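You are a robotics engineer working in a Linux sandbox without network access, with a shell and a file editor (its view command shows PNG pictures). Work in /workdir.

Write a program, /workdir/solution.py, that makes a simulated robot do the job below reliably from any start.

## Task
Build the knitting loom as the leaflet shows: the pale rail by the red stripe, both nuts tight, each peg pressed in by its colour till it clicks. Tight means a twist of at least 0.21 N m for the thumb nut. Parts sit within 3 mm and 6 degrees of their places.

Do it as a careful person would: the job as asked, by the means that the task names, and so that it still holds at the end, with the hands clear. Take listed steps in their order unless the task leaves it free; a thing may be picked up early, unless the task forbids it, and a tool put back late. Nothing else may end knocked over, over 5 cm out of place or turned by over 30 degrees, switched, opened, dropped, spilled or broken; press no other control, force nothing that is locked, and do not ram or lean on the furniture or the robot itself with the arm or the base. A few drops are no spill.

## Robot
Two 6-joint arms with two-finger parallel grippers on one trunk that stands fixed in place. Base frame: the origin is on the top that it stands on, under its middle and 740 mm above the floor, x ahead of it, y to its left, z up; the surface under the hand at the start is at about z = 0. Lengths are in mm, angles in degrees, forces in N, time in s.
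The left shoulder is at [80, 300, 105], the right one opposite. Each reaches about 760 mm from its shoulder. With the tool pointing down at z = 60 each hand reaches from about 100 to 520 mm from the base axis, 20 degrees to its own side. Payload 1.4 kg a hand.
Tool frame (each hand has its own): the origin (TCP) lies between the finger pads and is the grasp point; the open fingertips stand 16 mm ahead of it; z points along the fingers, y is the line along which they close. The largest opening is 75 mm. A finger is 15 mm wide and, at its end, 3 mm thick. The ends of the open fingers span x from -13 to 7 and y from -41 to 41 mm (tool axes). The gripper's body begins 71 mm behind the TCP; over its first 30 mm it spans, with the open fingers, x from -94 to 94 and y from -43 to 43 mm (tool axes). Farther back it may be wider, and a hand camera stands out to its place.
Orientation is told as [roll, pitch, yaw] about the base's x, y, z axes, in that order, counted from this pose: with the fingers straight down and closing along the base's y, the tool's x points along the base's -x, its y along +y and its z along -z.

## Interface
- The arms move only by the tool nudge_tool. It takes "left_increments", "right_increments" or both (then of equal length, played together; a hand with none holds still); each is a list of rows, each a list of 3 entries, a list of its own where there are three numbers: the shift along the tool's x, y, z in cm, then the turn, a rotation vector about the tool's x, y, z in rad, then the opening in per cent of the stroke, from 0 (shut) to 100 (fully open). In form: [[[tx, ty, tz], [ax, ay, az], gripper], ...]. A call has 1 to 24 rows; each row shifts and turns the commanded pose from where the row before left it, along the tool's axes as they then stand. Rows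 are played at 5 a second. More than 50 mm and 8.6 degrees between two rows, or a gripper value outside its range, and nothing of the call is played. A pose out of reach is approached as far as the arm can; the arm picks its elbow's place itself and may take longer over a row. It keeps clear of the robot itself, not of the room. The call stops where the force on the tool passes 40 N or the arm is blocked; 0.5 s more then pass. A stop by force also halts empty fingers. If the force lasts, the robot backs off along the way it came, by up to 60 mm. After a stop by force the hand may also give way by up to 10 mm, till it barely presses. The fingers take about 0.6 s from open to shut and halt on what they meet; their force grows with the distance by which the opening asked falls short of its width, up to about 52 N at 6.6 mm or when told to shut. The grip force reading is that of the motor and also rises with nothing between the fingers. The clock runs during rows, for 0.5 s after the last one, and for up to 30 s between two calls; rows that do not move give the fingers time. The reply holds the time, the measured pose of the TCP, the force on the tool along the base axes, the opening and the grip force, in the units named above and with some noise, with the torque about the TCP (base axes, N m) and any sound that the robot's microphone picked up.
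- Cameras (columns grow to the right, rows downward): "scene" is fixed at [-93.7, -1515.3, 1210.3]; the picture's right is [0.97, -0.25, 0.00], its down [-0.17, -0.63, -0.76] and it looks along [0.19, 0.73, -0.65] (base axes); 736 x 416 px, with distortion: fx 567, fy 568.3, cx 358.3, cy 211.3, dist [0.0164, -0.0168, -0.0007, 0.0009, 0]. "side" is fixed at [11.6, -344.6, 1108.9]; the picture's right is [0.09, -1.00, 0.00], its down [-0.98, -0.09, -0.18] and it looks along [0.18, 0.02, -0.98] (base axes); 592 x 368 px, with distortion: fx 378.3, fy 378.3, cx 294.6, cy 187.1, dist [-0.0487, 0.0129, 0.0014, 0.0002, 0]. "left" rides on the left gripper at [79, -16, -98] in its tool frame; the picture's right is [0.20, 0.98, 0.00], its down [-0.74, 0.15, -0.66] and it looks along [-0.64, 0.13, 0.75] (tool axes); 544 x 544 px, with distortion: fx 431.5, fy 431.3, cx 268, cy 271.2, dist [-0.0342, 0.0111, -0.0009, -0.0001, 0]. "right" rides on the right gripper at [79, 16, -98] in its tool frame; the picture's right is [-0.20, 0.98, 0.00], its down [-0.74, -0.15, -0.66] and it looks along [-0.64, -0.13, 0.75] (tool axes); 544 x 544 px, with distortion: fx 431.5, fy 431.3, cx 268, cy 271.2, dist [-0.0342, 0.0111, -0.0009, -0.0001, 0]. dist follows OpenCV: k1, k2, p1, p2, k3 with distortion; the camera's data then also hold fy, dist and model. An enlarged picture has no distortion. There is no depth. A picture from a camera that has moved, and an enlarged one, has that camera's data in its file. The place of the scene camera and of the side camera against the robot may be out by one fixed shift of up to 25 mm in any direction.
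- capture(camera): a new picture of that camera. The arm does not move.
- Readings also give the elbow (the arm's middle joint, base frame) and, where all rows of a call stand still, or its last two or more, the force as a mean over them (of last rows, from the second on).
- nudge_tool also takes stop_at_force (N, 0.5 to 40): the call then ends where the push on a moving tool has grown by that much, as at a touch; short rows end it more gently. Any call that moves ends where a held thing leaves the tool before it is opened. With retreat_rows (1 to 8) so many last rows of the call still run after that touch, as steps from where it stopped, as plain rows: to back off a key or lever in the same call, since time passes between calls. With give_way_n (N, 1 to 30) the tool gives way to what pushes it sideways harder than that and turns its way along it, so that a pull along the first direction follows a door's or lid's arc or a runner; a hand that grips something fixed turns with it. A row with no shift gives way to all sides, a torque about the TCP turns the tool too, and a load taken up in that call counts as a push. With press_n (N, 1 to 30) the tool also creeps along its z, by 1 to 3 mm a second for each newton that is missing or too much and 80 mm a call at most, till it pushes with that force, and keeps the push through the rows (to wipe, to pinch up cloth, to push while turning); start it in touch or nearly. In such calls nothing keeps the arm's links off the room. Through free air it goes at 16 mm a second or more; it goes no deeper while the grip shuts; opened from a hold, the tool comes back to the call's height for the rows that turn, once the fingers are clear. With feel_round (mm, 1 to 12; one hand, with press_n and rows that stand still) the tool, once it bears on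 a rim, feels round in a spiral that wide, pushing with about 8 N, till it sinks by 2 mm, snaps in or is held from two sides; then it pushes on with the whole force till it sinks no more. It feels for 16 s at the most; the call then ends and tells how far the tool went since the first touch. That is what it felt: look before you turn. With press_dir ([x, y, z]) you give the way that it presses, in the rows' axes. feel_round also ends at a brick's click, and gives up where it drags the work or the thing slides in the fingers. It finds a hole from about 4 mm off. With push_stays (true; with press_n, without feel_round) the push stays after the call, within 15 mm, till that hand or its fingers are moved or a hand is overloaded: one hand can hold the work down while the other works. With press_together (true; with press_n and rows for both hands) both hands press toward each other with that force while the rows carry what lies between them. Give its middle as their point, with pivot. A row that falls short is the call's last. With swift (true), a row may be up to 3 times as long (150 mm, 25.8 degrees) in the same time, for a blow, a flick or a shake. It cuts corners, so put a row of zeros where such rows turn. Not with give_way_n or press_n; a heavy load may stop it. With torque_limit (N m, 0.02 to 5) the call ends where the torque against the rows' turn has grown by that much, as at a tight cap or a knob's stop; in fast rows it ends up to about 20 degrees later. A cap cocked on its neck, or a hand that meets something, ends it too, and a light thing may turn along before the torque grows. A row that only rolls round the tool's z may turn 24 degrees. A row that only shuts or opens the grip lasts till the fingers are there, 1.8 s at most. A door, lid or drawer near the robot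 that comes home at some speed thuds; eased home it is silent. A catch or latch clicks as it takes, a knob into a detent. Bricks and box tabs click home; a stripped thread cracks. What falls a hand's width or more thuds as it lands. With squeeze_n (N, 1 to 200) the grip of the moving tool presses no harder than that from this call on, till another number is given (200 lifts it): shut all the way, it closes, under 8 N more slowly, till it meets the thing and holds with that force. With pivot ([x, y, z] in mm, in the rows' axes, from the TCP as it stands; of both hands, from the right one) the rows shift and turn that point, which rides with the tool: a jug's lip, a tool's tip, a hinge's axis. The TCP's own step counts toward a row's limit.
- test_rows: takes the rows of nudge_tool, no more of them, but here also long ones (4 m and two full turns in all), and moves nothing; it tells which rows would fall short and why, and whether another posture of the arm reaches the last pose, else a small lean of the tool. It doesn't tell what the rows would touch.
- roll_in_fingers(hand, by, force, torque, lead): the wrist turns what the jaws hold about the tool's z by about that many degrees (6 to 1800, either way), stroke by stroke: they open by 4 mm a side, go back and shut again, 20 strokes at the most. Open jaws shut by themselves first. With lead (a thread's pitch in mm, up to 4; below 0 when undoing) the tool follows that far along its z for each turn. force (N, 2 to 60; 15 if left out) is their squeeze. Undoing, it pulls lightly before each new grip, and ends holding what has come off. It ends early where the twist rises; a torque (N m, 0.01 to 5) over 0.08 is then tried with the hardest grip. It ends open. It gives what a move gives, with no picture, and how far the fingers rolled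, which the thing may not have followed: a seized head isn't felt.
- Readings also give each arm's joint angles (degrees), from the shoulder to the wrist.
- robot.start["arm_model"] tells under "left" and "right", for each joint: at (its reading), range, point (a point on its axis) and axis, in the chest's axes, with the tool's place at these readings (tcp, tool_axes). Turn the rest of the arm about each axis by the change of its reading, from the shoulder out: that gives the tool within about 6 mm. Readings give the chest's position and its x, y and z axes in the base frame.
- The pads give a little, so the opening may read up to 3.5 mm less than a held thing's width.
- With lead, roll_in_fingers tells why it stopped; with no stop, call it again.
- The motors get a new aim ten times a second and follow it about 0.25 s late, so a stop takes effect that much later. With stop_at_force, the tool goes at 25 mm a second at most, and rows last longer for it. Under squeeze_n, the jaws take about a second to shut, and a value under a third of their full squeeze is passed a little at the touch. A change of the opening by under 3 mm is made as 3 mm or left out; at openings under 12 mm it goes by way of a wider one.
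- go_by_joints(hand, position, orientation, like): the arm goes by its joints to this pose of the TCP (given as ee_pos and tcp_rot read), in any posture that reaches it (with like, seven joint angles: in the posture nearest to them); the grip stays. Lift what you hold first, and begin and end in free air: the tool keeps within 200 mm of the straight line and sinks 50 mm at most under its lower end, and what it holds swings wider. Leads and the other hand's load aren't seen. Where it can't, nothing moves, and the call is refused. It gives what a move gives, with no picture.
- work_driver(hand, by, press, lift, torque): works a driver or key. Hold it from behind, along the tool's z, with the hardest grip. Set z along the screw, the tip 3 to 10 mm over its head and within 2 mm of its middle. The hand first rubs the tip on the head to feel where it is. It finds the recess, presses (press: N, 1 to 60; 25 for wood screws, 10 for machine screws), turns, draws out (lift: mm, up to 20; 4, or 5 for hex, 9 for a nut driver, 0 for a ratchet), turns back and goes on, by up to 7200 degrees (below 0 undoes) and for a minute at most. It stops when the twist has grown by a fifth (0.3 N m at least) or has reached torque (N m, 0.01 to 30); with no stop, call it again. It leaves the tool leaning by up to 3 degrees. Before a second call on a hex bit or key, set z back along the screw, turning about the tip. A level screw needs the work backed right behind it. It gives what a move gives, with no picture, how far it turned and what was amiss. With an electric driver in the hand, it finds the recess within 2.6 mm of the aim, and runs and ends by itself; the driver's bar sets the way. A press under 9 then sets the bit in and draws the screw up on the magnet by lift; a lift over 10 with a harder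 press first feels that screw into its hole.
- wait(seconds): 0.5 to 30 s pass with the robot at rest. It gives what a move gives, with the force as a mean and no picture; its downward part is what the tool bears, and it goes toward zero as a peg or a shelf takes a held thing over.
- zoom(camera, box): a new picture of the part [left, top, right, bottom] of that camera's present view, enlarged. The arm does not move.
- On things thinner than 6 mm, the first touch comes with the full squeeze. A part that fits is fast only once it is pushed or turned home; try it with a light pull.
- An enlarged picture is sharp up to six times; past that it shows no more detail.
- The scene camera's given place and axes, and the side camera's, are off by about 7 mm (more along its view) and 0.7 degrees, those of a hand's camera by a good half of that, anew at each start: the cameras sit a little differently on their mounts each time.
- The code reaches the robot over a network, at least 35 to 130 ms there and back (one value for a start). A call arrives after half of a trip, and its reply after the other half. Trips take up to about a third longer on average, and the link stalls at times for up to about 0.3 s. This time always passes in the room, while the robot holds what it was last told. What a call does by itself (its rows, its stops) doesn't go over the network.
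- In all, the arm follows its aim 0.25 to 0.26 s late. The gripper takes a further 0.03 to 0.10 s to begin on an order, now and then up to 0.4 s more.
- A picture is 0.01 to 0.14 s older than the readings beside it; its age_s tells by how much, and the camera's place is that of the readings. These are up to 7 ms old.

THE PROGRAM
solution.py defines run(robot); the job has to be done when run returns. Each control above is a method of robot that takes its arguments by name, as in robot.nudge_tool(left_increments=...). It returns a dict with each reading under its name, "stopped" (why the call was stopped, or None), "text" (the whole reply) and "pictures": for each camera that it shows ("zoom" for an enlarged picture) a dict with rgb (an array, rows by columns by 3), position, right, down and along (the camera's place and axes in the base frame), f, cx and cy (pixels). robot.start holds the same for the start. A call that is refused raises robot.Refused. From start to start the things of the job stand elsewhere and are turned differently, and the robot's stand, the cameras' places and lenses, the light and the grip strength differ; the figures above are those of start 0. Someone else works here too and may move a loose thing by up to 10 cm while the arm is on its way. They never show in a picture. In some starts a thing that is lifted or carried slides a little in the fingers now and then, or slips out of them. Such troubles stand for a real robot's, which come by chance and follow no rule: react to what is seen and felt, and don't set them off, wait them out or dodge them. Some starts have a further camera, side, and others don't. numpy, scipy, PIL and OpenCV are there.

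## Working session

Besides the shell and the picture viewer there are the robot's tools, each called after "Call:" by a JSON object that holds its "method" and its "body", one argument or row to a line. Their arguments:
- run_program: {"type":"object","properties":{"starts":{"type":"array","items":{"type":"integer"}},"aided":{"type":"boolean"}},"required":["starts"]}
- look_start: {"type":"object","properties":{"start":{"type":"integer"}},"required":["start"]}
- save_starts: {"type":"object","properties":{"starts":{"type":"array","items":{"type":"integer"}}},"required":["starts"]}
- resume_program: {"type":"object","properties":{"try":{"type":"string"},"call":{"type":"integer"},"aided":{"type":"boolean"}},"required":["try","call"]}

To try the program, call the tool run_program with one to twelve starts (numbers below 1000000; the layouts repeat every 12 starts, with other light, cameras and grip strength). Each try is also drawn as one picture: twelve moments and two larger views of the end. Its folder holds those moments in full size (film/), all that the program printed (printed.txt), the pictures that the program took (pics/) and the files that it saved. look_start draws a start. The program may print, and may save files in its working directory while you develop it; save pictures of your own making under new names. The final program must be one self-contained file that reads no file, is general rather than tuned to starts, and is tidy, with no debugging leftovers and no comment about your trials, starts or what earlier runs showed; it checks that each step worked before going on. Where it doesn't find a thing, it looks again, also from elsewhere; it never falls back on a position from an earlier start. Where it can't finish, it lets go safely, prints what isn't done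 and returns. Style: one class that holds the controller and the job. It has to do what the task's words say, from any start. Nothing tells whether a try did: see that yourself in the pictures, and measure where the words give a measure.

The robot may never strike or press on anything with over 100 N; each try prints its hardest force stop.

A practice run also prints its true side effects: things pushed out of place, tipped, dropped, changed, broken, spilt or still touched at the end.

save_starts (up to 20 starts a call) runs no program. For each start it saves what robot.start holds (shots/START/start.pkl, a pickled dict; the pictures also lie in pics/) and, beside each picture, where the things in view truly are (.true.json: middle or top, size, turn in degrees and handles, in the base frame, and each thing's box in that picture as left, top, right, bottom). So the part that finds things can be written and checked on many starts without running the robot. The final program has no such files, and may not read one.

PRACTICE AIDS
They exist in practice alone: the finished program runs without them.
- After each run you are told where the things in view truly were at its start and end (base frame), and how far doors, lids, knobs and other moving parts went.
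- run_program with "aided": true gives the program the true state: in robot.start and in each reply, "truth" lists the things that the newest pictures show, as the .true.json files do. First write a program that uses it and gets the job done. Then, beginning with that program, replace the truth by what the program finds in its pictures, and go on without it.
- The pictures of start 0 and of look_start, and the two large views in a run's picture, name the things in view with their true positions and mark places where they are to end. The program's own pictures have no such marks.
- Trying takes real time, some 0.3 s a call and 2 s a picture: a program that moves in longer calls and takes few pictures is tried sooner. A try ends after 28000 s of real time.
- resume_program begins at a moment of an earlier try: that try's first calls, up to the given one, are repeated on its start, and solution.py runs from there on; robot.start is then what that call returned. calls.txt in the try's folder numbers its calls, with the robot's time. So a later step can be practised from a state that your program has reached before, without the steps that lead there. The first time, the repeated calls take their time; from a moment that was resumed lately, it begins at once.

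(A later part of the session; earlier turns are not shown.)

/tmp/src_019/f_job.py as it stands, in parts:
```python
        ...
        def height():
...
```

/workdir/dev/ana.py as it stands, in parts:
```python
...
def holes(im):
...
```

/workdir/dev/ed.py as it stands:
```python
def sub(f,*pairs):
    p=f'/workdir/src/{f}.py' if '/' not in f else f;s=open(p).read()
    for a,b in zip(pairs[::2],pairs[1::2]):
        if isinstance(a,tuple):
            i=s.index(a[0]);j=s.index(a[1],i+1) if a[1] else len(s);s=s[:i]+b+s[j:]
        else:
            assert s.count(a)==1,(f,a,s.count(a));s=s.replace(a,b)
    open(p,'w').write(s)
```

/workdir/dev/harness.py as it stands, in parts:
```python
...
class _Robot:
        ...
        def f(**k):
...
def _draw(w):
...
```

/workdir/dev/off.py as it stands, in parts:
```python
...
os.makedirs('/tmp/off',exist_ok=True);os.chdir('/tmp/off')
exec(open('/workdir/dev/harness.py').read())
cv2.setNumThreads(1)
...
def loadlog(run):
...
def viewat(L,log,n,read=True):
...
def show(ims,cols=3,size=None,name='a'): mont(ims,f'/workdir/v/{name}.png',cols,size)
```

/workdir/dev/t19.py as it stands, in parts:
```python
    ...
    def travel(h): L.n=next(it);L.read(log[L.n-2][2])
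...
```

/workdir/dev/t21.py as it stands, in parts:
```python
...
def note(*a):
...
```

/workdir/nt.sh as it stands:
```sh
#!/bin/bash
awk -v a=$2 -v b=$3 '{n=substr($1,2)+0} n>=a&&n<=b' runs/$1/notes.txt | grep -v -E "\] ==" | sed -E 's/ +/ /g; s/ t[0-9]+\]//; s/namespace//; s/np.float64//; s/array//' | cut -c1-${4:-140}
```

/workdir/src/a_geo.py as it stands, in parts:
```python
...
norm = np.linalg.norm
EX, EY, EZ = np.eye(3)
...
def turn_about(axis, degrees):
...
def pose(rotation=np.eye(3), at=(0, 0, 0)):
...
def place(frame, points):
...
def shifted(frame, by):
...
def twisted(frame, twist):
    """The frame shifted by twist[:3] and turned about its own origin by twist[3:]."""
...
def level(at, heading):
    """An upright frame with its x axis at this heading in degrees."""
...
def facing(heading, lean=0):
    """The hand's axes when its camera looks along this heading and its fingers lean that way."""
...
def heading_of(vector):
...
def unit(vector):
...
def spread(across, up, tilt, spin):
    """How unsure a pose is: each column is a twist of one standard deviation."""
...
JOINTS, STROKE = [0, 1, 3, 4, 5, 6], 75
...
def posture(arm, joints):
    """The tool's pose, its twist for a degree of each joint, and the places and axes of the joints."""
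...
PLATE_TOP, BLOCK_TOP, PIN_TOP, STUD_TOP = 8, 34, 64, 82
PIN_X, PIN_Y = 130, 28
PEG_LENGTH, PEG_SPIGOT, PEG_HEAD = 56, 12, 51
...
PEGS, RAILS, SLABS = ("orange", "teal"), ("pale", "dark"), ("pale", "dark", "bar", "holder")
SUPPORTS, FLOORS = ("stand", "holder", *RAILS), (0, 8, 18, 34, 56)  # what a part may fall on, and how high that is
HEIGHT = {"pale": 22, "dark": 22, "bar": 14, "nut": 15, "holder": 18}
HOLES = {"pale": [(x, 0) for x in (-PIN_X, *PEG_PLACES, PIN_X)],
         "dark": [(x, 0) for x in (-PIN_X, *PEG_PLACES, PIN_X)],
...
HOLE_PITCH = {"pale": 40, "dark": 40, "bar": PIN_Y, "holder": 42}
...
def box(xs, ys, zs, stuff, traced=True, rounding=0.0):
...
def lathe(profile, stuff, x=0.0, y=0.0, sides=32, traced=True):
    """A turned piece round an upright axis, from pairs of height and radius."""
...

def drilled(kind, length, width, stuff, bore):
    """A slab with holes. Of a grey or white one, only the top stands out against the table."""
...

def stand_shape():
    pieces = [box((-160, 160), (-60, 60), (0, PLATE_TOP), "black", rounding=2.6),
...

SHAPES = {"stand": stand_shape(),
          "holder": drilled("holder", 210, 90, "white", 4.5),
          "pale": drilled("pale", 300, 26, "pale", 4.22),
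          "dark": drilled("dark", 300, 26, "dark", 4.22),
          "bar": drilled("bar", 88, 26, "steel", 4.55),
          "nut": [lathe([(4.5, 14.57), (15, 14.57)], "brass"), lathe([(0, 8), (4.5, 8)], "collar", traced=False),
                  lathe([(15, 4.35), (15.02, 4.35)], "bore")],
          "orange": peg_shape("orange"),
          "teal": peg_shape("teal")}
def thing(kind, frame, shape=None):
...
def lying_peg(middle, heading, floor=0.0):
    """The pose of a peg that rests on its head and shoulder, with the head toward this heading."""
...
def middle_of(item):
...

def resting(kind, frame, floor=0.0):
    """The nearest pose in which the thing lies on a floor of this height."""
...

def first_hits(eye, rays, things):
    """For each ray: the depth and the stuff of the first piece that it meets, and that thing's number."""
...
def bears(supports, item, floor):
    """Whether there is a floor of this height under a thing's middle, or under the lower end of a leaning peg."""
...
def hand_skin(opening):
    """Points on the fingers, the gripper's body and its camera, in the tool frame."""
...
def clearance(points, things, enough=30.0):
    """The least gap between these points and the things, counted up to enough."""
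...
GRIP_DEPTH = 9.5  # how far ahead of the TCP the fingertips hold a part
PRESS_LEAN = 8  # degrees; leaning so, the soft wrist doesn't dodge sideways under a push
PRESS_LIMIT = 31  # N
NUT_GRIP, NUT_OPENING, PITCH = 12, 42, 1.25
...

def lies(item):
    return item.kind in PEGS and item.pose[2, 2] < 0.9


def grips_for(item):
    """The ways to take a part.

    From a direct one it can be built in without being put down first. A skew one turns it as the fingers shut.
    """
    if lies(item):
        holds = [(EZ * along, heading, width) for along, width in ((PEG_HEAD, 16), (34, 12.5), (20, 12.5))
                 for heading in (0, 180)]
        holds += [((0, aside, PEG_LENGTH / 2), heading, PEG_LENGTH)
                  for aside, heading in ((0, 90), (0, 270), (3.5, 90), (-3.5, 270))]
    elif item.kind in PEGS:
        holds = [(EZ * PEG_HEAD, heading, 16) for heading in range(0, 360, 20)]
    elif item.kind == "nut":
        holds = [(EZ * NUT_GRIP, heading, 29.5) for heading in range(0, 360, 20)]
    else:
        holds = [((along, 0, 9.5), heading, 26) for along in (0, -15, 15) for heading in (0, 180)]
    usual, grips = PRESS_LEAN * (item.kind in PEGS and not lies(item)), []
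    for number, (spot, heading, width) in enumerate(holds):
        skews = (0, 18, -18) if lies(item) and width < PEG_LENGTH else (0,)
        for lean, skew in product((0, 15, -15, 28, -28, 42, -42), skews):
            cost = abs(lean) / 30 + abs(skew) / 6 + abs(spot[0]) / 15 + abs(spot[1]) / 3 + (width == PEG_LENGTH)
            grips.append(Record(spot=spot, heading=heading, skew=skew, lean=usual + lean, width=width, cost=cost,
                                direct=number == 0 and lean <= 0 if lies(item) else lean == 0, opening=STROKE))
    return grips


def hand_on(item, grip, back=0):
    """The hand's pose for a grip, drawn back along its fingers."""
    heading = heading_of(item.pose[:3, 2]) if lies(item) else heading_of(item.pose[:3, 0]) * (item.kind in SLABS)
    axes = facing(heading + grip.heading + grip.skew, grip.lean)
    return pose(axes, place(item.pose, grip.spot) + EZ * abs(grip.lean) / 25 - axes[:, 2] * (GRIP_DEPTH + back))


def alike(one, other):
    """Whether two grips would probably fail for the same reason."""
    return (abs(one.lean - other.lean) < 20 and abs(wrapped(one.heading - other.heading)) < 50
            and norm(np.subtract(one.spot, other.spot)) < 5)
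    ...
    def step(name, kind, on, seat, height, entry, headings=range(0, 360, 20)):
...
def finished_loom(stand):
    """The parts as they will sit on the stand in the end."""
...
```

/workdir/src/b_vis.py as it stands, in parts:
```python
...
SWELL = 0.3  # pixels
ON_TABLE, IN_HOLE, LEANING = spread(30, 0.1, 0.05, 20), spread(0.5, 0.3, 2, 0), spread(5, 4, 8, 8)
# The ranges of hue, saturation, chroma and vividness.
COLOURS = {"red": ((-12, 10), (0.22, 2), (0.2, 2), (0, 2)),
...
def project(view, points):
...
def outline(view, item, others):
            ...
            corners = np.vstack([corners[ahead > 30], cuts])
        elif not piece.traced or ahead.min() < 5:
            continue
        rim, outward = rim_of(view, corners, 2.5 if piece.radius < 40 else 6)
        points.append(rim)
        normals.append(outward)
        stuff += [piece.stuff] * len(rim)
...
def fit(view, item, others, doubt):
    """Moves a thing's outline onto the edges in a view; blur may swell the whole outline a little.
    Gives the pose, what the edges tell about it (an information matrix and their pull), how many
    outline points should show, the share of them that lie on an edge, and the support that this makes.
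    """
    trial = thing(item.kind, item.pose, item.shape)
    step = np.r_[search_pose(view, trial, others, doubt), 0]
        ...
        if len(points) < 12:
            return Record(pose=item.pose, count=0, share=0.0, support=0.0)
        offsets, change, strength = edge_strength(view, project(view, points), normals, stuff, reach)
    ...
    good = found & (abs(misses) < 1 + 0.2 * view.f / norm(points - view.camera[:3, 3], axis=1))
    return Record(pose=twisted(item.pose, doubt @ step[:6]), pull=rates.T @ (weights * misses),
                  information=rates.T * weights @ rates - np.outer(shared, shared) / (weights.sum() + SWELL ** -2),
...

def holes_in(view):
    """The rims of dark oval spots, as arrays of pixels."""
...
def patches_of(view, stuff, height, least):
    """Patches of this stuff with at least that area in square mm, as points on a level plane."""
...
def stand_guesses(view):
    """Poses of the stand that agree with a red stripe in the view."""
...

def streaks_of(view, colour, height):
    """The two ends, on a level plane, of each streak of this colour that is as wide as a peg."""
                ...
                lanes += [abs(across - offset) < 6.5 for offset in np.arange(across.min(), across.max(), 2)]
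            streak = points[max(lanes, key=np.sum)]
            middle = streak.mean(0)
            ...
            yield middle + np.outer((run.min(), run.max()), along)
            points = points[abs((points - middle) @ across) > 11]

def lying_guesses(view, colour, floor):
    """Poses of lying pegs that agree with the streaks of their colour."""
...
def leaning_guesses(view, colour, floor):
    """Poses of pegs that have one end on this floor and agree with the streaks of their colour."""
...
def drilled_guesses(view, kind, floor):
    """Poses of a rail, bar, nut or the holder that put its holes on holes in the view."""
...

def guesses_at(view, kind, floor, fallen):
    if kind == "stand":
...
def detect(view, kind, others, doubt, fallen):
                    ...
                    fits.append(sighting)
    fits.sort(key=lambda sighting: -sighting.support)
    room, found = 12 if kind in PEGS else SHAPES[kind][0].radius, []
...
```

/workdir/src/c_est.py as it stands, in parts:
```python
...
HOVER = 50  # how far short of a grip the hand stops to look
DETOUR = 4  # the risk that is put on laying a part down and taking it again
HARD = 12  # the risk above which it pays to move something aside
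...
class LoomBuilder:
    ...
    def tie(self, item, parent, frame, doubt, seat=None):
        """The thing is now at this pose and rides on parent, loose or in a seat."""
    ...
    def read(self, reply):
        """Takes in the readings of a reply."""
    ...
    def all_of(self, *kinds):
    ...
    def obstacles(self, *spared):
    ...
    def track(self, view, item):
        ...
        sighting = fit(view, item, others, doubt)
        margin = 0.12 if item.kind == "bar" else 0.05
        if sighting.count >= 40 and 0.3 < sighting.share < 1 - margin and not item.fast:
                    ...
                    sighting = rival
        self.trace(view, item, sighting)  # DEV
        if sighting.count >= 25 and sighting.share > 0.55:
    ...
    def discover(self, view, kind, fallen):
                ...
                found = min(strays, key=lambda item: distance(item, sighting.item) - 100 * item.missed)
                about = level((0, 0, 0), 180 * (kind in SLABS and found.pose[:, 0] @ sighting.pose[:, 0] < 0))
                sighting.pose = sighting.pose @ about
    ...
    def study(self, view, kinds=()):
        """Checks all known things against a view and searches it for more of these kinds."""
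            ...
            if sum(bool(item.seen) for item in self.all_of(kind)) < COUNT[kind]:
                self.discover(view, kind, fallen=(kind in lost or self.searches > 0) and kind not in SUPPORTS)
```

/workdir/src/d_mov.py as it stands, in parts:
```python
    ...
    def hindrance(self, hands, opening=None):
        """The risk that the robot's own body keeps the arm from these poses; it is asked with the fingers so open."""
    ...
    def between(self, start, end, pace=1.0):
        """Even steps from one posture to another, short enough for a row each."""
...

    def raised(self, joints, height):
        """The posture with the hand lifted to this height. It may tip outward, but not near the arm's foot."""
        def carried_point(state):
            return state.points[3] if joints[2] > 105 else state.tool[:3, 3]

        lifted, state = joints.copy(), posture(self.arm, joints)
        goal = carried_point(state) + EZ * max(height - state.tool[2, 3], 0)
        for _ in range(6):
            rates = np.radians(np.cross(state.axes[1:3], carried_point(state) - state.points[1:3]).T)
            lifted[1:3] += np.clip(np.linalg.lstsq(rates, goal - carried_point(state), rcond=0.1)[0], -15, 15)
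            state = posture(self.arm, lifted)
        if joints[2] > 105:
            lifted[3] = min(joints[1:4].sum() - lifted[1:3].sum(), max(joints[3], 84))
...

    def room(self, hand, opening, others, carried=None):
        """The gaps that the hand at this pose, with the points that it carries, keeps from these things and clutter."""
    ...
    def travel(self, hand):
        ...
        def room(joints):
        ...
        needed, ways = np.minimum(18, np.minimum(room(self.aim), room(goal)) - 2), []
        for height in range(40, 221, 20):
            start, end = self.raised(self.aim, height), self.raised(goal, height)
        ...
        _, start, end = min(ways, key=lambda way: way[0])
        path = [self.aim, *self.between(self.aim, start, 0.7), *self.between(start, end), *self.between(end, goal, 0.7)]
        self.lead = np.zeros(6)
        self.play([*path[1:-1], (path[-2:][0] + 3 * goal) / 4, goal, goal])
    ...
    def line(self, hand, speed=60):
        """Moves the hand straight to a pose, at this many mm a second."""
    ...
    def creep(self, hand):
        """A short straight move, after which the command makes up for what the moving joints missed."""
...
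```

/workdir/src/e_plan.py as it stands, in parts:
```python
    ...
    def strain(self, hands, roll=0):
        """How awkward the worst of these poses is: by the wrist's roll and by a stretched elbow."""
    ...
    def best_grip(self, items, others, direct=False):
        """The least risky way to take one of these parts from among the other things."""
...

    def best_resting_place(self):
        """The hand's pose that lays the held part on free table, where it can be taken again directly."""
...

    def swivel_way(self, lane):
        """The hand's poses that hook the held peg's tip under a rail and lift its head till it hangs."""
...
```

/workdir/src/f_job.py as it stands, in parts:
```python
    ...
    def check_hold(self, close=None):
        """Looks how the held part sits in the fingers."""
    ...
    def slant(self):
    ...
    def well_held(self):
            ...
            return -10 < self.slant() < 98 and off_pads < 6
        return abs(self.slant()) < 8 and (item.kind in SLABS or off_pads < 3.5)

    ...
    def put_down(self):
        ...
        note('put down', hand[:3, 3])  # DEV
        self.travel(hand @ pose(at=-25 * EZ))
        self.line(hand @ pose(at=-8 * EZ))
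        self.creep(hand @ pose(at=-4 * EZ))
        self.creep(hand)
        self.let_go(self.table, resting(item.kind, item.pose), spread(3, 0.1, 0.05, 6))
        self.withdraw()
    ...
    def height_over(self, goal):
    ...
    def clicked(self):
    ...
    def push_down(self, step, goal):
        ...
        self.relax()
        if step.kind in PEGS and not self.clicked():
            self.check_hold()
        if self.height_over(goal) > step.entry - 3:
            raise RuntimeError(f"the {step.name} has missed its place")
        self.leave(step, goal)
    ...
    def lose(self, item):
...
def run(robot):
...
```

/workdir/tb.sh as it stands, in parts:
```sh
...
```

View /workdir/v/a.png

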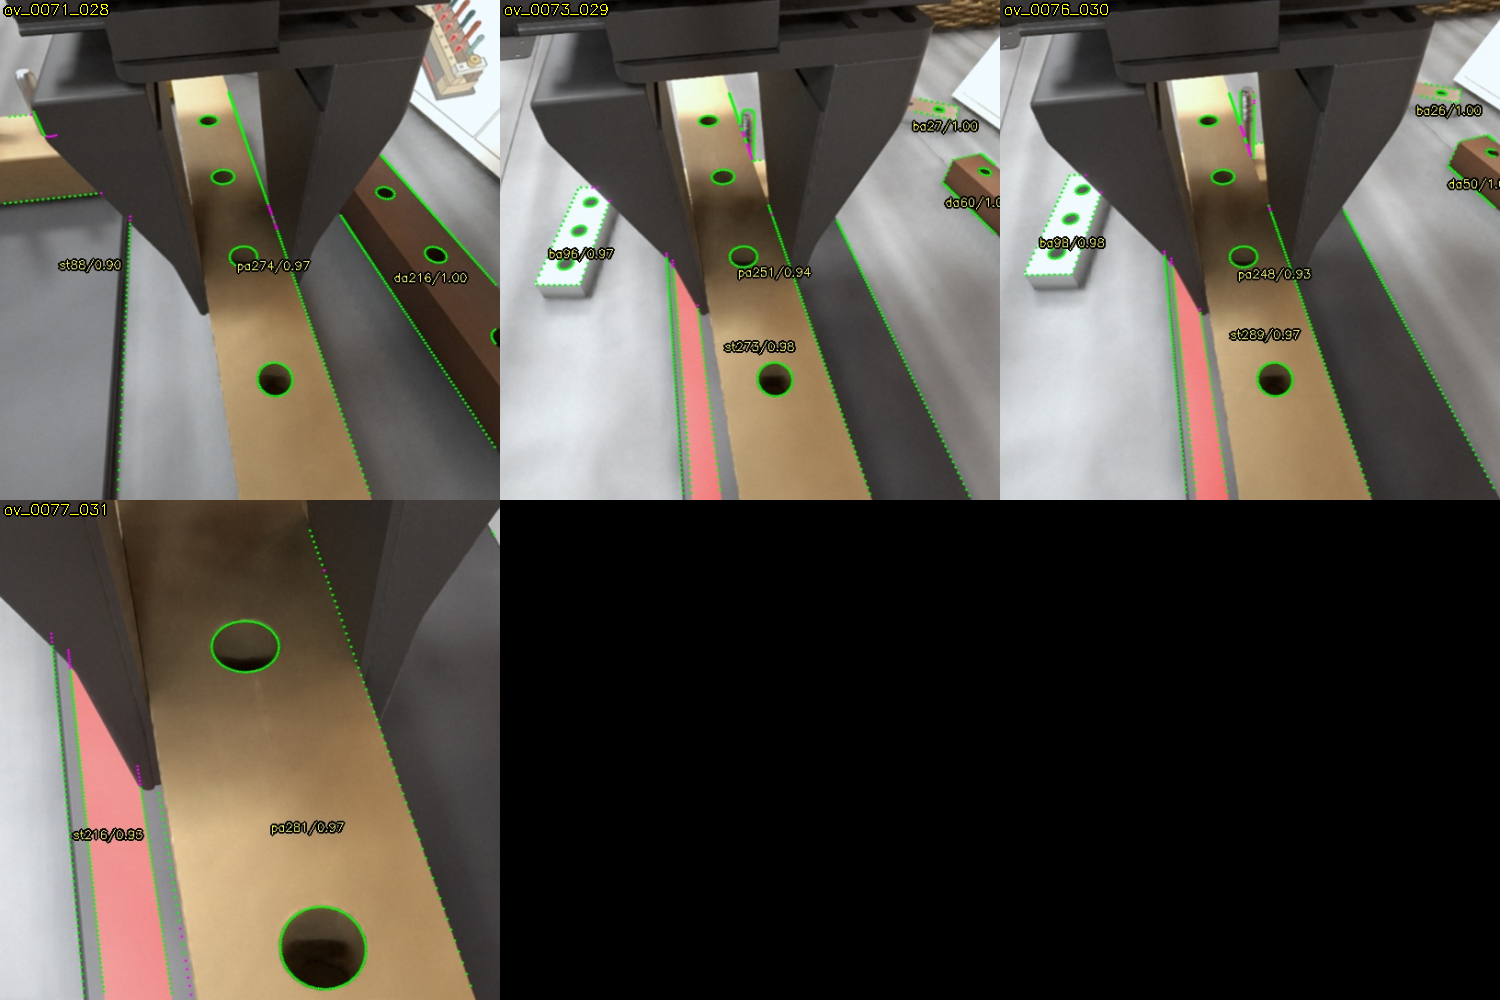

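```bash
cd /workdir && ./tb.sh 029 | grep -A1 "158\|166\|159" | cut -c1-900; ./nt.sh 029_start158 309 380 150 | head -24; ./nt.sh 029_start166 609 680 150 | head -20;  python3 - <<'E'
import glob,sys,re,subprocess
def pick(run,n,k=0):
    fs=sorted(glob.glob(f'/workdir/runs/029_start{run}/ov_*.jpg'));return [f for f in fs if int(f.split('ov_')[1][:4])>=n][k]
fs=[pick(*a) for a in ((157,529,2),(158,309,2),(166,609,2),(159,1480,0),(160,138,0),(161,70,0),(164,128,0),(163,148,1))]
subprocess.run(['python3','mont.py','v/a.png','4','450']+fs)
E
```

```text
# 029_start158
159 test drop bar x1; 272 test drop nut x2; 695 the left thumb nut has come off its stud x1; 748 a stand part was not where it had been x1; 862 the left thumb nut doesn't go into its place x2; 1027 test drop nut x1; 1111 the left thumb nut has slid in the fingers x1; 1274 the left thumb nut doesn't go into its place x2; 1405 the force on the tool passed its limit at 46 N x1
# 029_start159
226 test drop bar x1; 407 test drop nut x1; 597 test drop orange x1; 668 test drop teal x2; 821 test drop orange x1; 940 test drop teal x1; 1025 test drop orange x4; 1236 test drop teal x1; 1351 test drop orange x1; 1422 a teal part was not where it had been x1; 1445 test drop teal x1; 1501 the fingers can't get at a part x15
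--
# 029_start166
197 a bar part has moved x1; 231 test drop bar x1; 530 test drop nut x2
[309 DROP nut 4 [275.39 -63.21 97.87]
[309 TROUBLE test drop nut
[324 pick nut [241.38 13.63 7.42] 16.99 (spot=([ 0., 0., 12.]), heading=140, skew=0, lean=0, width=29.5, cost=(0.0), direct=True, opening=43.5)
[329 surprise nut table 12.39 283 0.67 [-0.63 1.34 -1.47 0.01 0.07 -0.33]
[336 at grip [-0.47 0.35 -0.13 0.06 0.07 0.08] [-0.7, -0.9, 1.9]
[339 held 28.8 [ 0.85 0.23 10.35] [-0.04 -0.01 -1. ]
[341 surprise nut table 15.97 43 0.84 [ 2.1 -0.09 -0.28 -0.02 -0.04 0.09]
[341 attempt 0 [0. 0.]
[344 surprise nut table 19.28 58 0.91 [ 1.66 -0.23 -0.32 -0.02 -0.02 0.05]
[345 surprise nut table 32.97 145 0.92 [ 1.23 -0.09 -0.01 0.01 -0. -0.16]
[351 in nut [ 0.21 -0.56 9.3 -0.33 -0. ] -1.1
[352 in nut [ 0.15 -0.13 6.4 -0.34 0. ] -1.5
[356 nut True [-130.13 -0.39 72.23] [ 0.22 -2.25 -0.56 -0.65 0.05 -1.26]
[362 nut True [-130.14 -0.44 71.39] [ 0.16 -2.47 0.79 -0.64 -0.08 -1.19]
[368 nut True [-130.16 -0.45 70.59] [ 1.61 -0.95 1.08 -0.65 -0.18 -1.16]
[609 DROP nut 3 [231.19 16.98 133.19]
[609 TROUBLE test drop nut
[622 pick nut [170.3 133.09 7.5 ] 0.44 (spot=([ 0., 0., 12.]), heading=0, skew=0, lean=0, width=29.5, cost=(0.0), direct=True, opening=43.5)
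[626 surprise nut table 42.19 128 0.76 [ 1.37 4.26 -0.81 0.06 -0.16 -0.59]
[634 at grip [ 0.49 1.14 3.53 0.47 -0.2 -0.42] [-2.9, -8.2, -0.7]
[637 surprise nut hand 18.62 129 0.63 [-0.71 3.7 -3.6 1.47 2.74 -0.07]
[637 held 15.8 [ 2.38 -0.07 15.25] [-0.06 -0. -1. ]
[662 put down [128.29 86.44 27.69]
[679 pick nut [129.69 85.92 7.48] 0.0 (spot=([ 0., 0., 12.]), heading=80, skew=0, lean=0, width=29.5, cost=(0.0), direct=True, opening=43.5)
```

View /workdir/v/a.png

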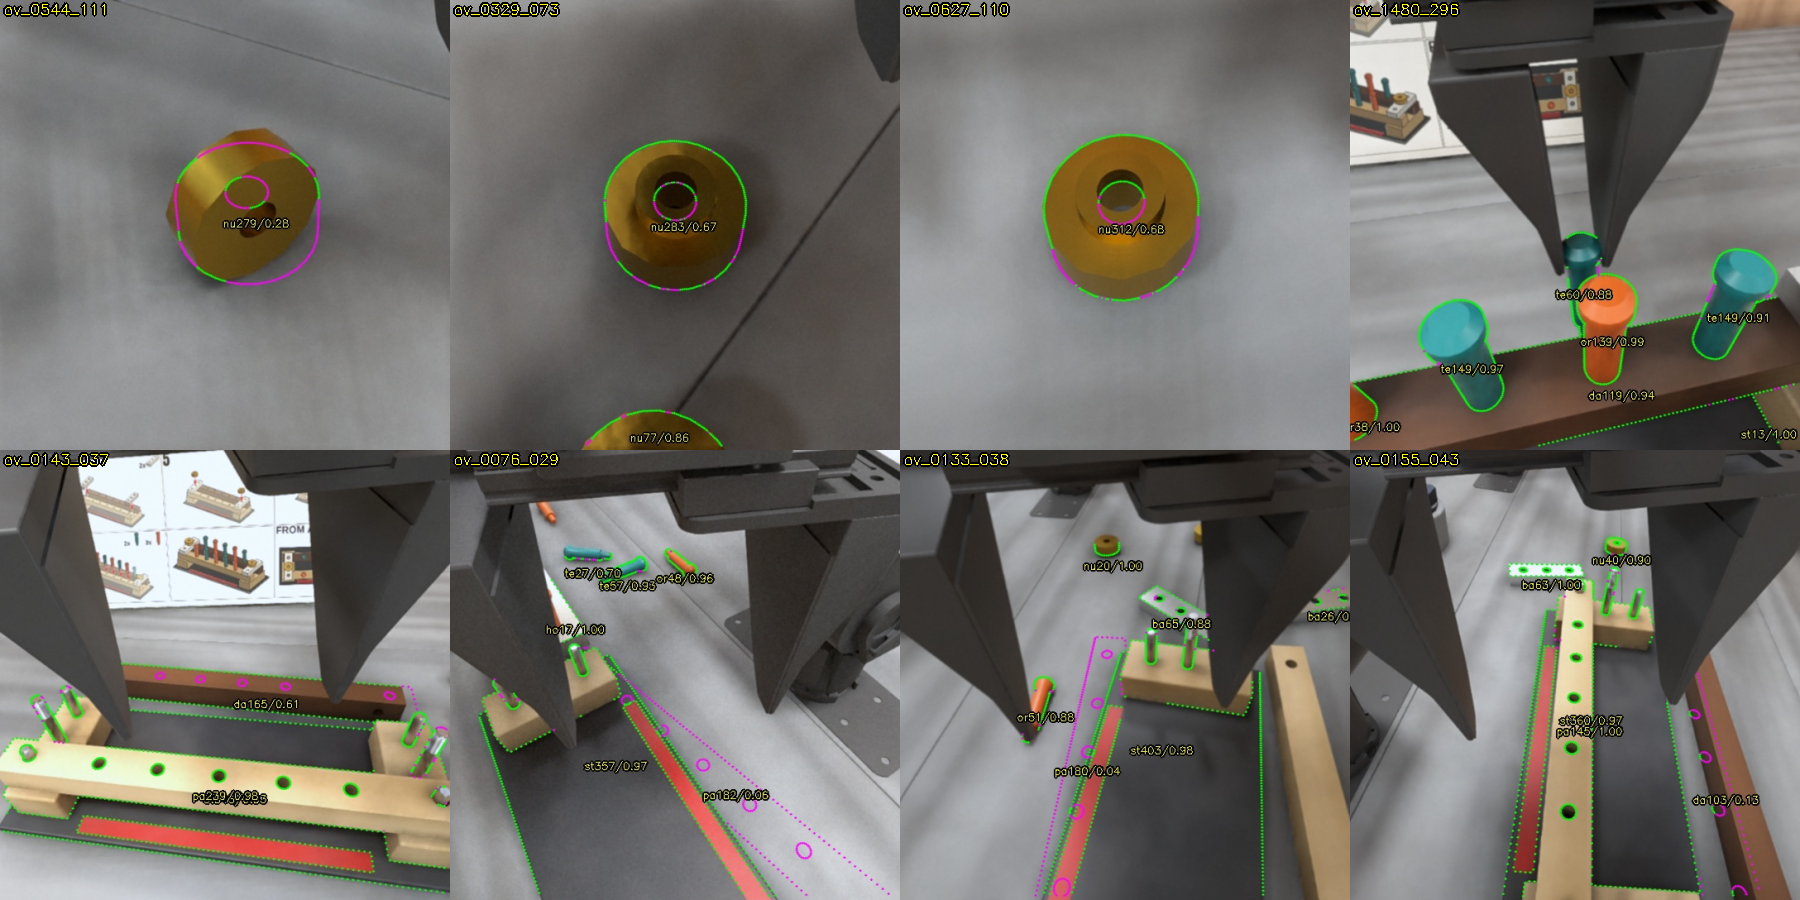

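```bash
cd /workdir && cp -r src /tmp/src_029 && cat > /tmp/p6.py <<'E'
import sys; sys.path.insert(0,'/workdir/dev')
from ed import sub
sub('a_geo', '''HOLES = {"pale"''', '''WIDTH = {"pale": 26, "dark": 26, "bar": 26, "nut": 29.5, "holder": 90}
HOLES = {"pale"''',
('def drilled(kind, length, width', 'def stand_shape'), '''def drilled(kind, length, stuff, bore):
    """A slab with holes. Of a grey or white one, only the top stands out against the table."""
    xs, ys, top = (-length / 2, length / 2), (-WIDTH[kind] / 2, WIDTH[kind] / 2), HEIGHT[kind]
    mouths = [(x, y, top) for x, y in HOLES[kind]]
    if kind in RAILS:
        pieces, mouths = [box(xs, ys, (0, top), stuff)], mouths + [(x, 0, -0.02) for x in (-PIN_X, PIN_X)]
    else:
        pieces = [box(xs, ys, (0, top - 0.1), "flank", traced=False), box(xs, ys, (top - 0.1, top), stuff)]
    lining = "bore" if stuff == "steel" else "hole"
    return pieces + [lathe([(z, bore), (z + 0.02, bore)], lining, x, y) for x, y, z in mouths]


''', ('SHAPES = {', '          "orange": peg_shape'), '''SHAPES = {"stand": stand_shape(),
          "holder": drilled("holder", 210, "white", 4.5),
          "pale": drilled("pale", RAIL_LENGTH, "pale", 4.22),
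          "dark": drilled("dark", RAIL_LENGTH, "dark", 4.22),
          "bar": drilled("bar", 88, "steel", 4.55),
          "nut": [lathe([(4.5, 14.57), (15, 14.57)], "brass"), lathe([(0, 8), (4.5, 8)], "brass", traced=False),
                  *[lathe([(z, 4.35), (z + 0.02, 4.35)], "bore") for z in (15, -0.02)]],
''', 'PIN_X, PIN_Y = 130, 28', 'PIN_X, PIN_Y, RAIL_LENGTH = 130, 28, 300',
('def resting(kind, frame', 'def first_hits'), '''def lies(item):
    return item.kind in PEGS and item.pose[2, 2] < 0.9


def roll_of(frame):
    """Whether a thing is upright, on its side or upside down: 0, 90 or 180 degrees."""
    return 90 * round(np.degrees(np.arccos(np.clip(frame[2, 2], -1, 1))) / 90)


def tipped(item):
    return item.kind not in PEGS and roll_of(item.pose) > 0


def rolled(kind, middle, heading, roll, floor=0.0):
    """The pose of a slab or nut that rests on a floor, rolled about its x axis by some right angles."""
    rotation = turn_about(EZ, heading) @ turn_about(EX, roll)
    rise = (WIDTH if roll % 180 else HEIGHT)[kind] / 2
    return pose(rotation, np.r_[middle[:2], floor + rise] - rotation[:, 2] * HEIGHT[kind] / 2)


def resting(kind, frame, floor=0.0):
    """The nearest pose in which the thing lies on a floor of this height."""
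    middle, roll = middle_of(thing(kind, frame)), roll_of(frame)
    if kind in PEGS:
        return lying_peg(middle, heading_of(frame[:3, 2]), floor)
    if kind == "stand":
        return level((*middle[:2], floor), heading_of(frame[:3, 0]))
    return rolled(kind, middle, heading_of(frame[:3, 2]) + 90 if roll == 90 else heading_of(frame[:3, 0]), roll, floor)


def twins_of(item):
    """The poses that are easily mistaken for a thing's own: end for end, a hole further along, or rolled over."""
    middle, twins = middle_of(item), []
    if lies(item):
        twins.append(level(middle, 180) @ shifted(item.pose, -middle))
    if item.kind in SLABS:
        twins += [item.pose @ pose(at=way * HOLE_PITCH[item.kind] * EX) for way in (-1, 1)]
    if item.kind in ("nut", *RAILS):
        floor = (item.pose - resting(item.kind, item.pose))[2, 3]
        twins += [rolled(item.kind, middle, heading_of(item.pose[:3, 0]), roll_of(item.pose) + more, floor)
                  for more in (90, 180, 270)]
    return twins


''', ('def lies(item):\n    return item.kind in PEGS and item.pose[2, 2] < 0.9\n\n\ndef grips_for', 'def alike'), '''def grips_at(spot, width, headings, leans=LEANS, direct=(), cost=0.0, twists=((0, 0),)):
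    """Grips on one spot of a part; with a direct lean, it can be built in without being put down first.

    The fingers may be skew, so that they turn the part as they shut, or canted to one side.
    """
    return [Record(spot=np.array(spot), width=width, opening=STROKE, heading=heading, lean=lean, skew=skew, cant=cant,
                   direct=lean in direct, cost=cost + abs(lean - leans[0]) / 30 + abs(skew) / 6 + abs(cant) / 3)
            for heading, lean, (skew, cant) in product(headings, leans, twists)]


def grips_for(item):
    """The ways to take a part. A tipped nut is taken so that the hand can then lean far the other way."""
    roll, around = roll_of(item.pose), range(0, 360, 20)
    if lies(item):
        twists = (0, 0), (18, 0), (-18, 0), (0, 12), (0, -12)
        yield from grips_at(EZ * PEG_HEAD, 16, [0], direct=LEANS[::2], twists=twists)
        yield from grips_at(EZ * PEG_HEAD, 16, [180], twists=twists)
        for along in (34, 20):
            yield from grips_at(EZ * along, 12.5, (0, 180), twists=twists)
        for aside, heading in ((0, 90), (0, 270), (3.5, 90), (-3.5, 270)):
            yield from grips_at((0, aside, PEG_LENGTH / 2), PEG_LENGTH, [heading], cost=1 + abs(aside) / 3)
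    elif item.kind in PEGS:
        yield from grips_at(EZ * PEG_HEAD, 16, around, [PRESS_LEAN + lean for lean in LEANS], [PRESS_LEAN])
    elif item.kind in SLABS:
        high, width = EZ * HEIGHT[item.kind] / 2 + 7 * item.pose[2, :3], (HEIGHT if roll == 90 else WIDTH)[item.kind]
        for along in (0, -15, 15):
            if not roll:
                yield from grips_at((along, 0, 9.5), width, (0, 180), direct=[0], cost=abs(along) / 15)
            yield from grips_at(high + along * EX, width, (0, 180), cost=abs(along) / 15)
    elif not roll:
        yield from grips_at(EZ * NUT_GRIP, WIDTH["nut"], around, direct=[0])
    elif roll == 90:
        for way in (1, -1):
            yield from grips_at(EZ * 10, WIDTH["nut"], [90 * way], (28 * way, 15 * way, 0))
    else:
        yield from grips_at(EZ * 7, WIDTH["nut"], around, (-35, 42))


def hand_on(item, grip, back=0):
    """The hand's pose for a grip, drawn back along its fingers."""
    round_part = item.kind not in SLABS and roll_of(item.pose) != 90
    heading = heading_of(item.pose[:3, 2]) if lies(item) else 0 if round_part else heading_of(item.pose[:3, 0])
    axes = facing(heading + grip.heading + grip.skew, grip.lean) @ turn_about(EX, grip.cant)
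    rise = abs(grip.lean) / 25 + abs(grip.cant) / 6
    return pose(axes, place(item.pose, grip.spot) + EZ * rise - axes[:, 2] * (GRIP_DEPTH + back))


''', '''PRESS_LEAN = 8 ''', '''LEANS = (0, 15, -15, 28, -28, 42, -42)
PRESS_LEAN = 8 ''')

sub('b_vis', '''        elif not piece.traced or ahead.min() < 5:
            continue
''', '''        elif not piece.traced or ahead.min() < 5:
            continue
        if piece.stuff in ("hole", "bore") and abs(unit(corners[0] - view.camera[:3, 3]) @ item.pose[:3, 2]) < 0.3:
            continue
''', '''    outline points should show, the share of them that lie on an edge, and the support that this makes.
''', '''    outline points should show, the share of them that lie on an edge, and the support that this makes.
    A rail counts only as far as its holes show too.
''', '''            return Record(pose=item.pose, count=0, share=0.0, support=0.0)''', '''            return Record(pose=item.pose, count=0, holes=0, share=0.0, support=0.0)''',
('    return Record(pose=twisted(item.pose, doubt @ step[:6]), pull', 'def holes_in'), '''    holes = good[stuff == "hole"]
    share = min(good.mean(), holes.mean() + 0.25 if item.kind in RAILS and len(holes) > 20 else 1)
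    return Record(pose=twisted(item.pose, doubt @ step[:6]), pull=rates.T @ (weights * misses),
                  information=rates.T * weights @ rates - np.outer(shared, shared) / (weights.sum() + SWELL ** -2),
                  stuff=stuff, misses=misses, normals=normals, swell=step[6] * SWELL, found=found,  # DEV
                  points=points, good=good, count=len(points), holes=holes.sum(), share=share,
                  support=good.sum() - 0.6 * len(points))


def lead_of(view, one, other):
    """By how many outline points one fit beats another where the two differ."""
    apart = norm(project(view, one.points)[:, None] - project(view, other.points), axis=2) > 4
    return (2 * one.good[apart.all(1)] - 1).sum() - (2 * other.good[apart.all(0)] - 1).sum()


''', ('def streaks_of', '            streak = points['), '''def streaks_of(view, colour, height, width=13):
    """The two ends, on a level plane, of each streak of this colour and width."""
    for points in patches_of(view, colour, height, 0.7 * width ** 2):
        for _ in range(3):
            if len(points) < 40:
                break
            lanes = []
            for heading in range(0, 180, 6):
                across = points @ turn_about(EZ, heading)[:, 1] / width
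                lanes += [abs(across - offset) < 0.5 for offset in np.arange(across.min(), across.max(), 0.15)]
''', 'points = points[abs((points - middle) @ across) > 11]', 'points = points[abs((points - middle) @ across) > 0.85 * width]',
('def guesses_at', '    fits.sort(key'), '''def tipped_guesses(view, kind, floor):
    """Poses of a rail or nut, any way up, that agree with the patches of its colour."""
    if kind == "nut":
        ways = [(0, 0), (0, 180), *[(heading, 90) for heading in range(0, 360, 20)]]
        for points, (heading, roll) in product(patches_of(view, "brass", floor + 11, 250), ways):
            if np.ptp(points, axis=0).max() < 80:
                yield rolled(kind, points.mean(0), heading, roll, floor)
    elif kind in RAILS:
        for streak, roll in product(streaks_of(view, kind, floor + 12, 40), (0, 90, 180, 270)):
            for first, last in permutations(streak) if norm(streak[1] - streak[0]) > 100 else []:
                yield rolled(kind, first + (RAIL_LENGTH / 2 + 8) * unit(last - first), heading_of(last - first), roll, floor)


def sightings_at(view, kind, others, doubt, floor, fallen):
    """The fits of all guesses at things of this kind on one floor, each with the thing as it would rest there."""
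    if kind == "stand":
        usual, unusual = stand_guesses(view), []
    elif kind in PEGS:
        usual, unusual = lying_guesses(view, kind, floor), leaning_guesses(view, kind, floor)
    else:
        usual, unusual = drilled_guesses(view, kind, floor), tipped_guesses(view, kind, floor)
    for frame, odd in [*product(usual, [False]), *product(unusual if fallen else [], [True])]:
        if bears([item for item in others if item.kind in SUPPORTS], thing(kind, frame), floor):
            leans = odd and kind in PEGS
            sighting = fit(view, thing(kind, frame), others, LEANING if leans else LAID if odd else doubt)
            sighting.item = thing(kind, sighting.pose if leans else resting(kind, sighting.pose, floor))
            sighting.doubt = LEANING if leans else ON_TABLE
            sighting.share, sighting.support = sighting.share - 0.12 * odd, sighting.support - 0.08 * odd * sighting.count
            yield sighting


def convincing(sighting):
    kind, count, share = sighting.item.kind, sighting.count, sighting.share
    if kind in PEGS and count < 40:
        return count >= 28 and share > 0.85
    return count >= 40 and share > 0.65 and (kind not in RAILS or sighting.holes >= 8)


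def detect(view, kind, others, doubt, fallen):
    """The fits of all things of this kind that show clearly in a view. A fallen one may lie any way, on anything."""
    floors = FLOORS if fallen and kind not in SUPPORTS else [0]
    fits = [sighting for floor in floors for sighting in sightings_at(view, kind, others, doubt, floor, fallen)
            if convincing(sighting)]
''', '''ON_TABLE, IN_HOLE, LEANING = spread(30, 0.1, 0.05, 20), spread(0.5, 0.3, 2, 0), spread(5, 4, 8, 8)
''', '''ON_TABLE, LAID = spread(30, 0.1, 0.05, 20), spread(4, 0.1, 0.05, 6)
IN_HOLE, LEANING = spread(0.5, 0.3, 2, 0), spread(5, 4, 8, 8)
''')
sub('c_est', ('        margin = 0.12 if item.kind', '        self.trace(view, item, sighting)'), '''        if sighting.count >= 40 and 0.2 < sighting.share < 0.95 and item.parent is self.table:
            for twin in twins_of(item):
                rival = fit(view, thing(item.kind, twin), others, doubt + spread(2, 0, 0, 1))
                if rival.share > max(sighting.share + 0.04, 0.75) and lead_of(view, rival, sighting) > 20:
                    note('TWIN', item.kind, sighting.count, sighting.share, rival.count, rival.share, lead_of(view, rival, sighting), roll_of(twin))  # DEV
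                    self.tie(item, self.table, twin, LAID)
                    sighting = rival
''', '''fallen=(kind in lost or self.searches > 0) and kind not in SUPPORTS)''', '''fallen=kind in lost or self.searches > 0)''',
'''180 * (kind in SLABS and found.pose''', '''180 * (kind == "holder" and found.pose''')
sub('d_mov', ('    def raised(self', '    def room(self'), '''    def raised(self, joints, height):
        """The posture with the hand lifted to this height; it tips outward only where the wrist is at its end."""
        lifted, state = joints.copy(), posture(self.arm, joints)
        goal = state.points[3] + EZ * max(height - state.tool[2, 3], 0)
        for _ in range(6):
            rates = np.radians(np.cross(state.axes[1:3], state.points[3] - state.points[1:3]).T)
            lifted[1:3] += np.clip(np.linalg.lstsq(rates, goal - state.points[3], rcond=0.1)[0], -15, 15)
            state = posture(self.arm, lifted)
        lifted[3] = min(joints[1:4].sum() - lifted[1:3].sum(), max(joints[3], 86))
        return lifted

''', '''        for height in range(40, 221, 20):''', '''        for height in range(40, 221, 10 if self.held else 20):''',
'''        path = [self.aim, *self.between(self.aim, start, 0.7), *self.between(start, end), *self.between(end, goal, 0.7)]
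''', '''        pace = 0.6 if self.held else 1
        path = [self.aim, *self.between(self.aim, start, 0.7 * pace), *self.between(start, end, pace),
                *self.between(end, goal, 0.7 * pace)]
''')
sub('e_plan', ('    def best_resting_place', '    def swivel_way'), '''    def laying_poses(self):
        """The hand's poses that set its part down at the origin: as it is, or so that a tipped one rolls on."""
        def lowest(hand, points):
            return place(hand, points)[:, 2].min()

        item, carried, fingers, hands = self.held, self.carried(), hand_skin(round(self.width)), [self.hand.pose]
        if tipped(item):
            axis = self.hand.pose[:3, 1] if item.kind == "nut" else item.pose[:3, 0]
            hands = [pose(turn_about(axis, angle)) @ self.hand.pose for angle in range(-90, 91, 2)]
            hands = [hand for hand in hands if hand[2, 2] < -0.46 and lowest(hand, fingers) > lowest(hand, carried) + 1]
            best = max((hand @ item.local)[2, 2] for hand in hands)
            hands = [hand for hand in (hands[0], hands[-1]) if (hand @ item.local)[2, 2] > best - 0.1]
        return [shifted(hand, -np.r_[middle_of(thing(item.kind, hand @ item.local))[:2],
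                                     min(lowest(hand, carried), lowest(hand, fingers) - 1)]) for hand in hands]

    def best_resting_place(self):
        """The hand's pose that lays the held part on free table, where it is easy to take again."""
        item, carried, poses = self.held, self.carried(), self.laying_poses()
        fine = 3 if item.kind in RAILS else 1
        spots = [place(level((*self.arm.points[0, :2], 0), bearing), EX * reach)
                 for bearing in range(-80, 81, 8) for reach in range(210, 421, 30 // fine)]
        others = self.obstacles()
        if item.kind not in RAILS:
            others += [part for stand in self.all_of("stand") for part in finished_loom(stand)]
        best = Record(risk=np.inf, hand=None)
        for spot in sorted(spots, key=lambda spot: norm(spot - middle_of(item))):
            way = norm(spot - middle_of(item)) / 100
            if way + 1.5 > best.risk or clearance(spot[None] + 5 * EZ, others, 50) < 35:
                continue
            for heading, centred in product(range(0, 360, 20 // fine), poses):
                hand = level(spot, heading) @ centred
                if clearance(place(hand, carried[::fine]), others) < 18:
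                    continue
                hands = [hand @ pose(at=-HOVER * EZ), hand]
                risk = way + self.strain(hands)
                if risk < best.risk:
                    rooms = np.min([self.room(hand, self.width + play, others) for play in (0, 14)], axis=0)
                    risk += np.maximum((8, 20) - rooms, 0).sum()
                if risk < min(best.risk, HARD):
                    laid = thing(item.kind, resting(item.kind, hand @ item.local))
                    risk += self.best_grip([laid], others, not tipped(laid)).risk - lies(laid) - DETOUR * tipped(laid)
                    if risk < best.risk and not self.hindrance(hands):
                        best = Record(risk=risk, hand=hand)
        if best.hand is None:
            raise RuntimeError("there is no free place on the table")
        note('place risk', best.risk)  # DEV
        return best.hand

''')
sub('e_plan', 'self.room(hand, self.width + play, others) for', 'self.room(hand, self.width + play, others, carried) for')
sub('f_job', '''        return abs(self.slant()) < 8 and (item''', '''        return item.local[2, 2] < -0.99 and (item''',
'''        self.travel(hand @ pose(at=-25 * EZ))
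        self.line(hand @ pose(at=-8 * EZ))
        self.creep(hand @ pose(at=-4 * EZ))
''', '''        self.travel(shifted(hand, 25 * EZ))
        self.line(shifted(hand, 8 * EZ))
        self.creep(shifted(hand, 4 * EZ))
''', 'resting(item.kind, item.pose), spread(3, 0.1, 0.05, 6))', 'resting(item.kind, item.pose), LAID)',
'''        if step.kind in PEGS and not self.clicked():
            self.check_hold()
        if self.height_over(goal) > step.entry - 3:
''', '''        if not self.clicked() and self.height_over(goal) > 2:
            self.check_hold()
        if self.height_over(goal) > (step.entry - 3 if step.kind in PEGS else 4):
''')
E
python3 /tmp/p6.py && cat > dev/t25.py <<'E'
# replay the looks after a drop
exec(open('/workdir/dev/off.py').read())
ims=[];note=lambda *a:a[0]=='TWIN' and print('   ',*[round(float(x),2) if isinstance(x,float) else x for x in a])
for a in sys.argv[1:]:
    run,n0,k=a.split(':');n0=int(n0);log=loadlog(run);L=state(run,n0);lost=L.held;L.held=None;L.read(log[n0][2]);L.lose(lost);c=0;out=[];shown=False
    for n in range(n0+1,n0+200):
        if log[n-1][0] in('capture','zoom'):
            w=viewat(L,log,n);t0=time.time();L.study(w);c+=1
            out.append(f'{time.time()-t0:.0f}s {lost.seen}'+(f' {middle_of(lost).round()} {roll_of(lost.pose)}/{heading_of(lost.pose[:3,0]):.0f} '+'/'.join(f'{f.share:.2f}' for kk,f,_,_ in w.fits if kk==lost.kind and f.count) if lost.seen else ''))
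            if lost.seen and not shown: ims.append(_draw(w));shown=True
            if c>=int(k): break
    print(run[-3:],' | '.join(out))
show(ims,4,450)
E
python3 dev/t25.py 029_start{157:529:5,158:309:3,166:609:3,160:138:6,161:70:8,163:148:6,164:128:8,165:74:6,167:80:8}
```

```text
157 0s True [229. 163.   8.] 0/28 0.65 | 1s True [230. 161.  15.] 90/-29 0.35/0.88 | 0s True [230. 161.  15.] 90/-29 0.94 | 0s True [230. 161.  15.] 90/-29 1.00 | 0s True [230. 161.  15.] 90/-29 1.00
    TWIN nut 47 0.87 66 0.95 22 180
158 1s True [244.  10.   7.] 0/-4 0.49/0.96 | 0s True [244.  11.   7.] 0/4 0.95/0.98 | 0s True [244.  12.   7.] 0/6 0.80
    TWIN nut 312 0.65 306 0.81 68 180
166 1s True [170. 133.   7.] 0/-4 0.99/0.94 | 0s True [171. 138.   7.] 0/-7 0.77 | 0s True [174. 138.   7.] 180/-7 0.81
    TWIN dark 146 0.25 119 0.86 57 180
    TWIN dark 162 0.25 163 0.98 47 90
160 0s True [ 380. -222.   11.] 180/88 0.86 | 0s False | 1s False | 0s True [ 379. -222.   13.] 90/88 0.98 | 0s True [ 377. -223.   13.] 90/88 1.00 | 0s True [ 377. -223.   13.] 90/88 0.98
161 0s False | 1s True [ 397. -320.   14.] 90/156 0.07/0.67 | 0s None | 0s None | 1s True [ 392. -232.   13.] 90/-87 0.00/0.85 | 0s None | 0s True [ 392. -232.   13.] 90/-87 0.95 | 0s None
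163 1s True [ 366. -246.   13.] 90/94 0.10/0.88 | 0s True [ 366. -246.   13.] 90/94 1.00 | 0s True [ 366. -246.   13.] 90/94 1.00 | 0s True [ 366. -246.   13.] 90/94 0.99 | 0s True [ 366. -247.   13.] 90/94 1.00 | 0s True [ 366. -247.   13.] 90/94 0.98
164 1s True [ 355. -170.   11.] 180/-84 0.05/0.88 | 0s True [ 355. -170.   11.] 180/-84 0.97 | 0s True [ 355. -170.   11.] 180/-84 0.98 | 0s True [ 354. -170.   11.] 180/-84 1.00 | 0s True [ 354. -170.   11.] 180/-84 0.98 | 0s True [ 354. -170.   11.] 180/-84 0.99 | 0s None | 0s True [ 354. -170.   11.] 180/-84 1.00
    TWIN pale 207 0.26 223 0.98 144 90
165 0s True [ 340. -240.   13.] 90/-89 0.98 | 0s True [ 341. -240.   13.] 90/-89 0.97 | 0s True [ 340. -240.   13.] 90/-89 1.00 | 0s True [ 340. -240.   13.] 90/-89 0.96 | 0s True [ 340. -240.   13.] 90/-89 0.97 | 0s True [ 340. -240.   13.] 90/-89 1.00
167 1s True [ 380. -142.   11.] 180/-86 0.03/0.88 | 0s True [ 380. -142.   11.] 180/-86 1.00 | 0s True [ 380. -142.   11.] 180/-86 0.98 | 0s True [ 380. -142.   11.] 180/-86 0.99 | 0s True [ 380. -142.   11.] 180/-86 0.99 | 0s None | 0s True [ 380. -142.   11.] 180/-86 1.00 | 0s True [ 380. -142.   11.] 180/-86 0.99
```

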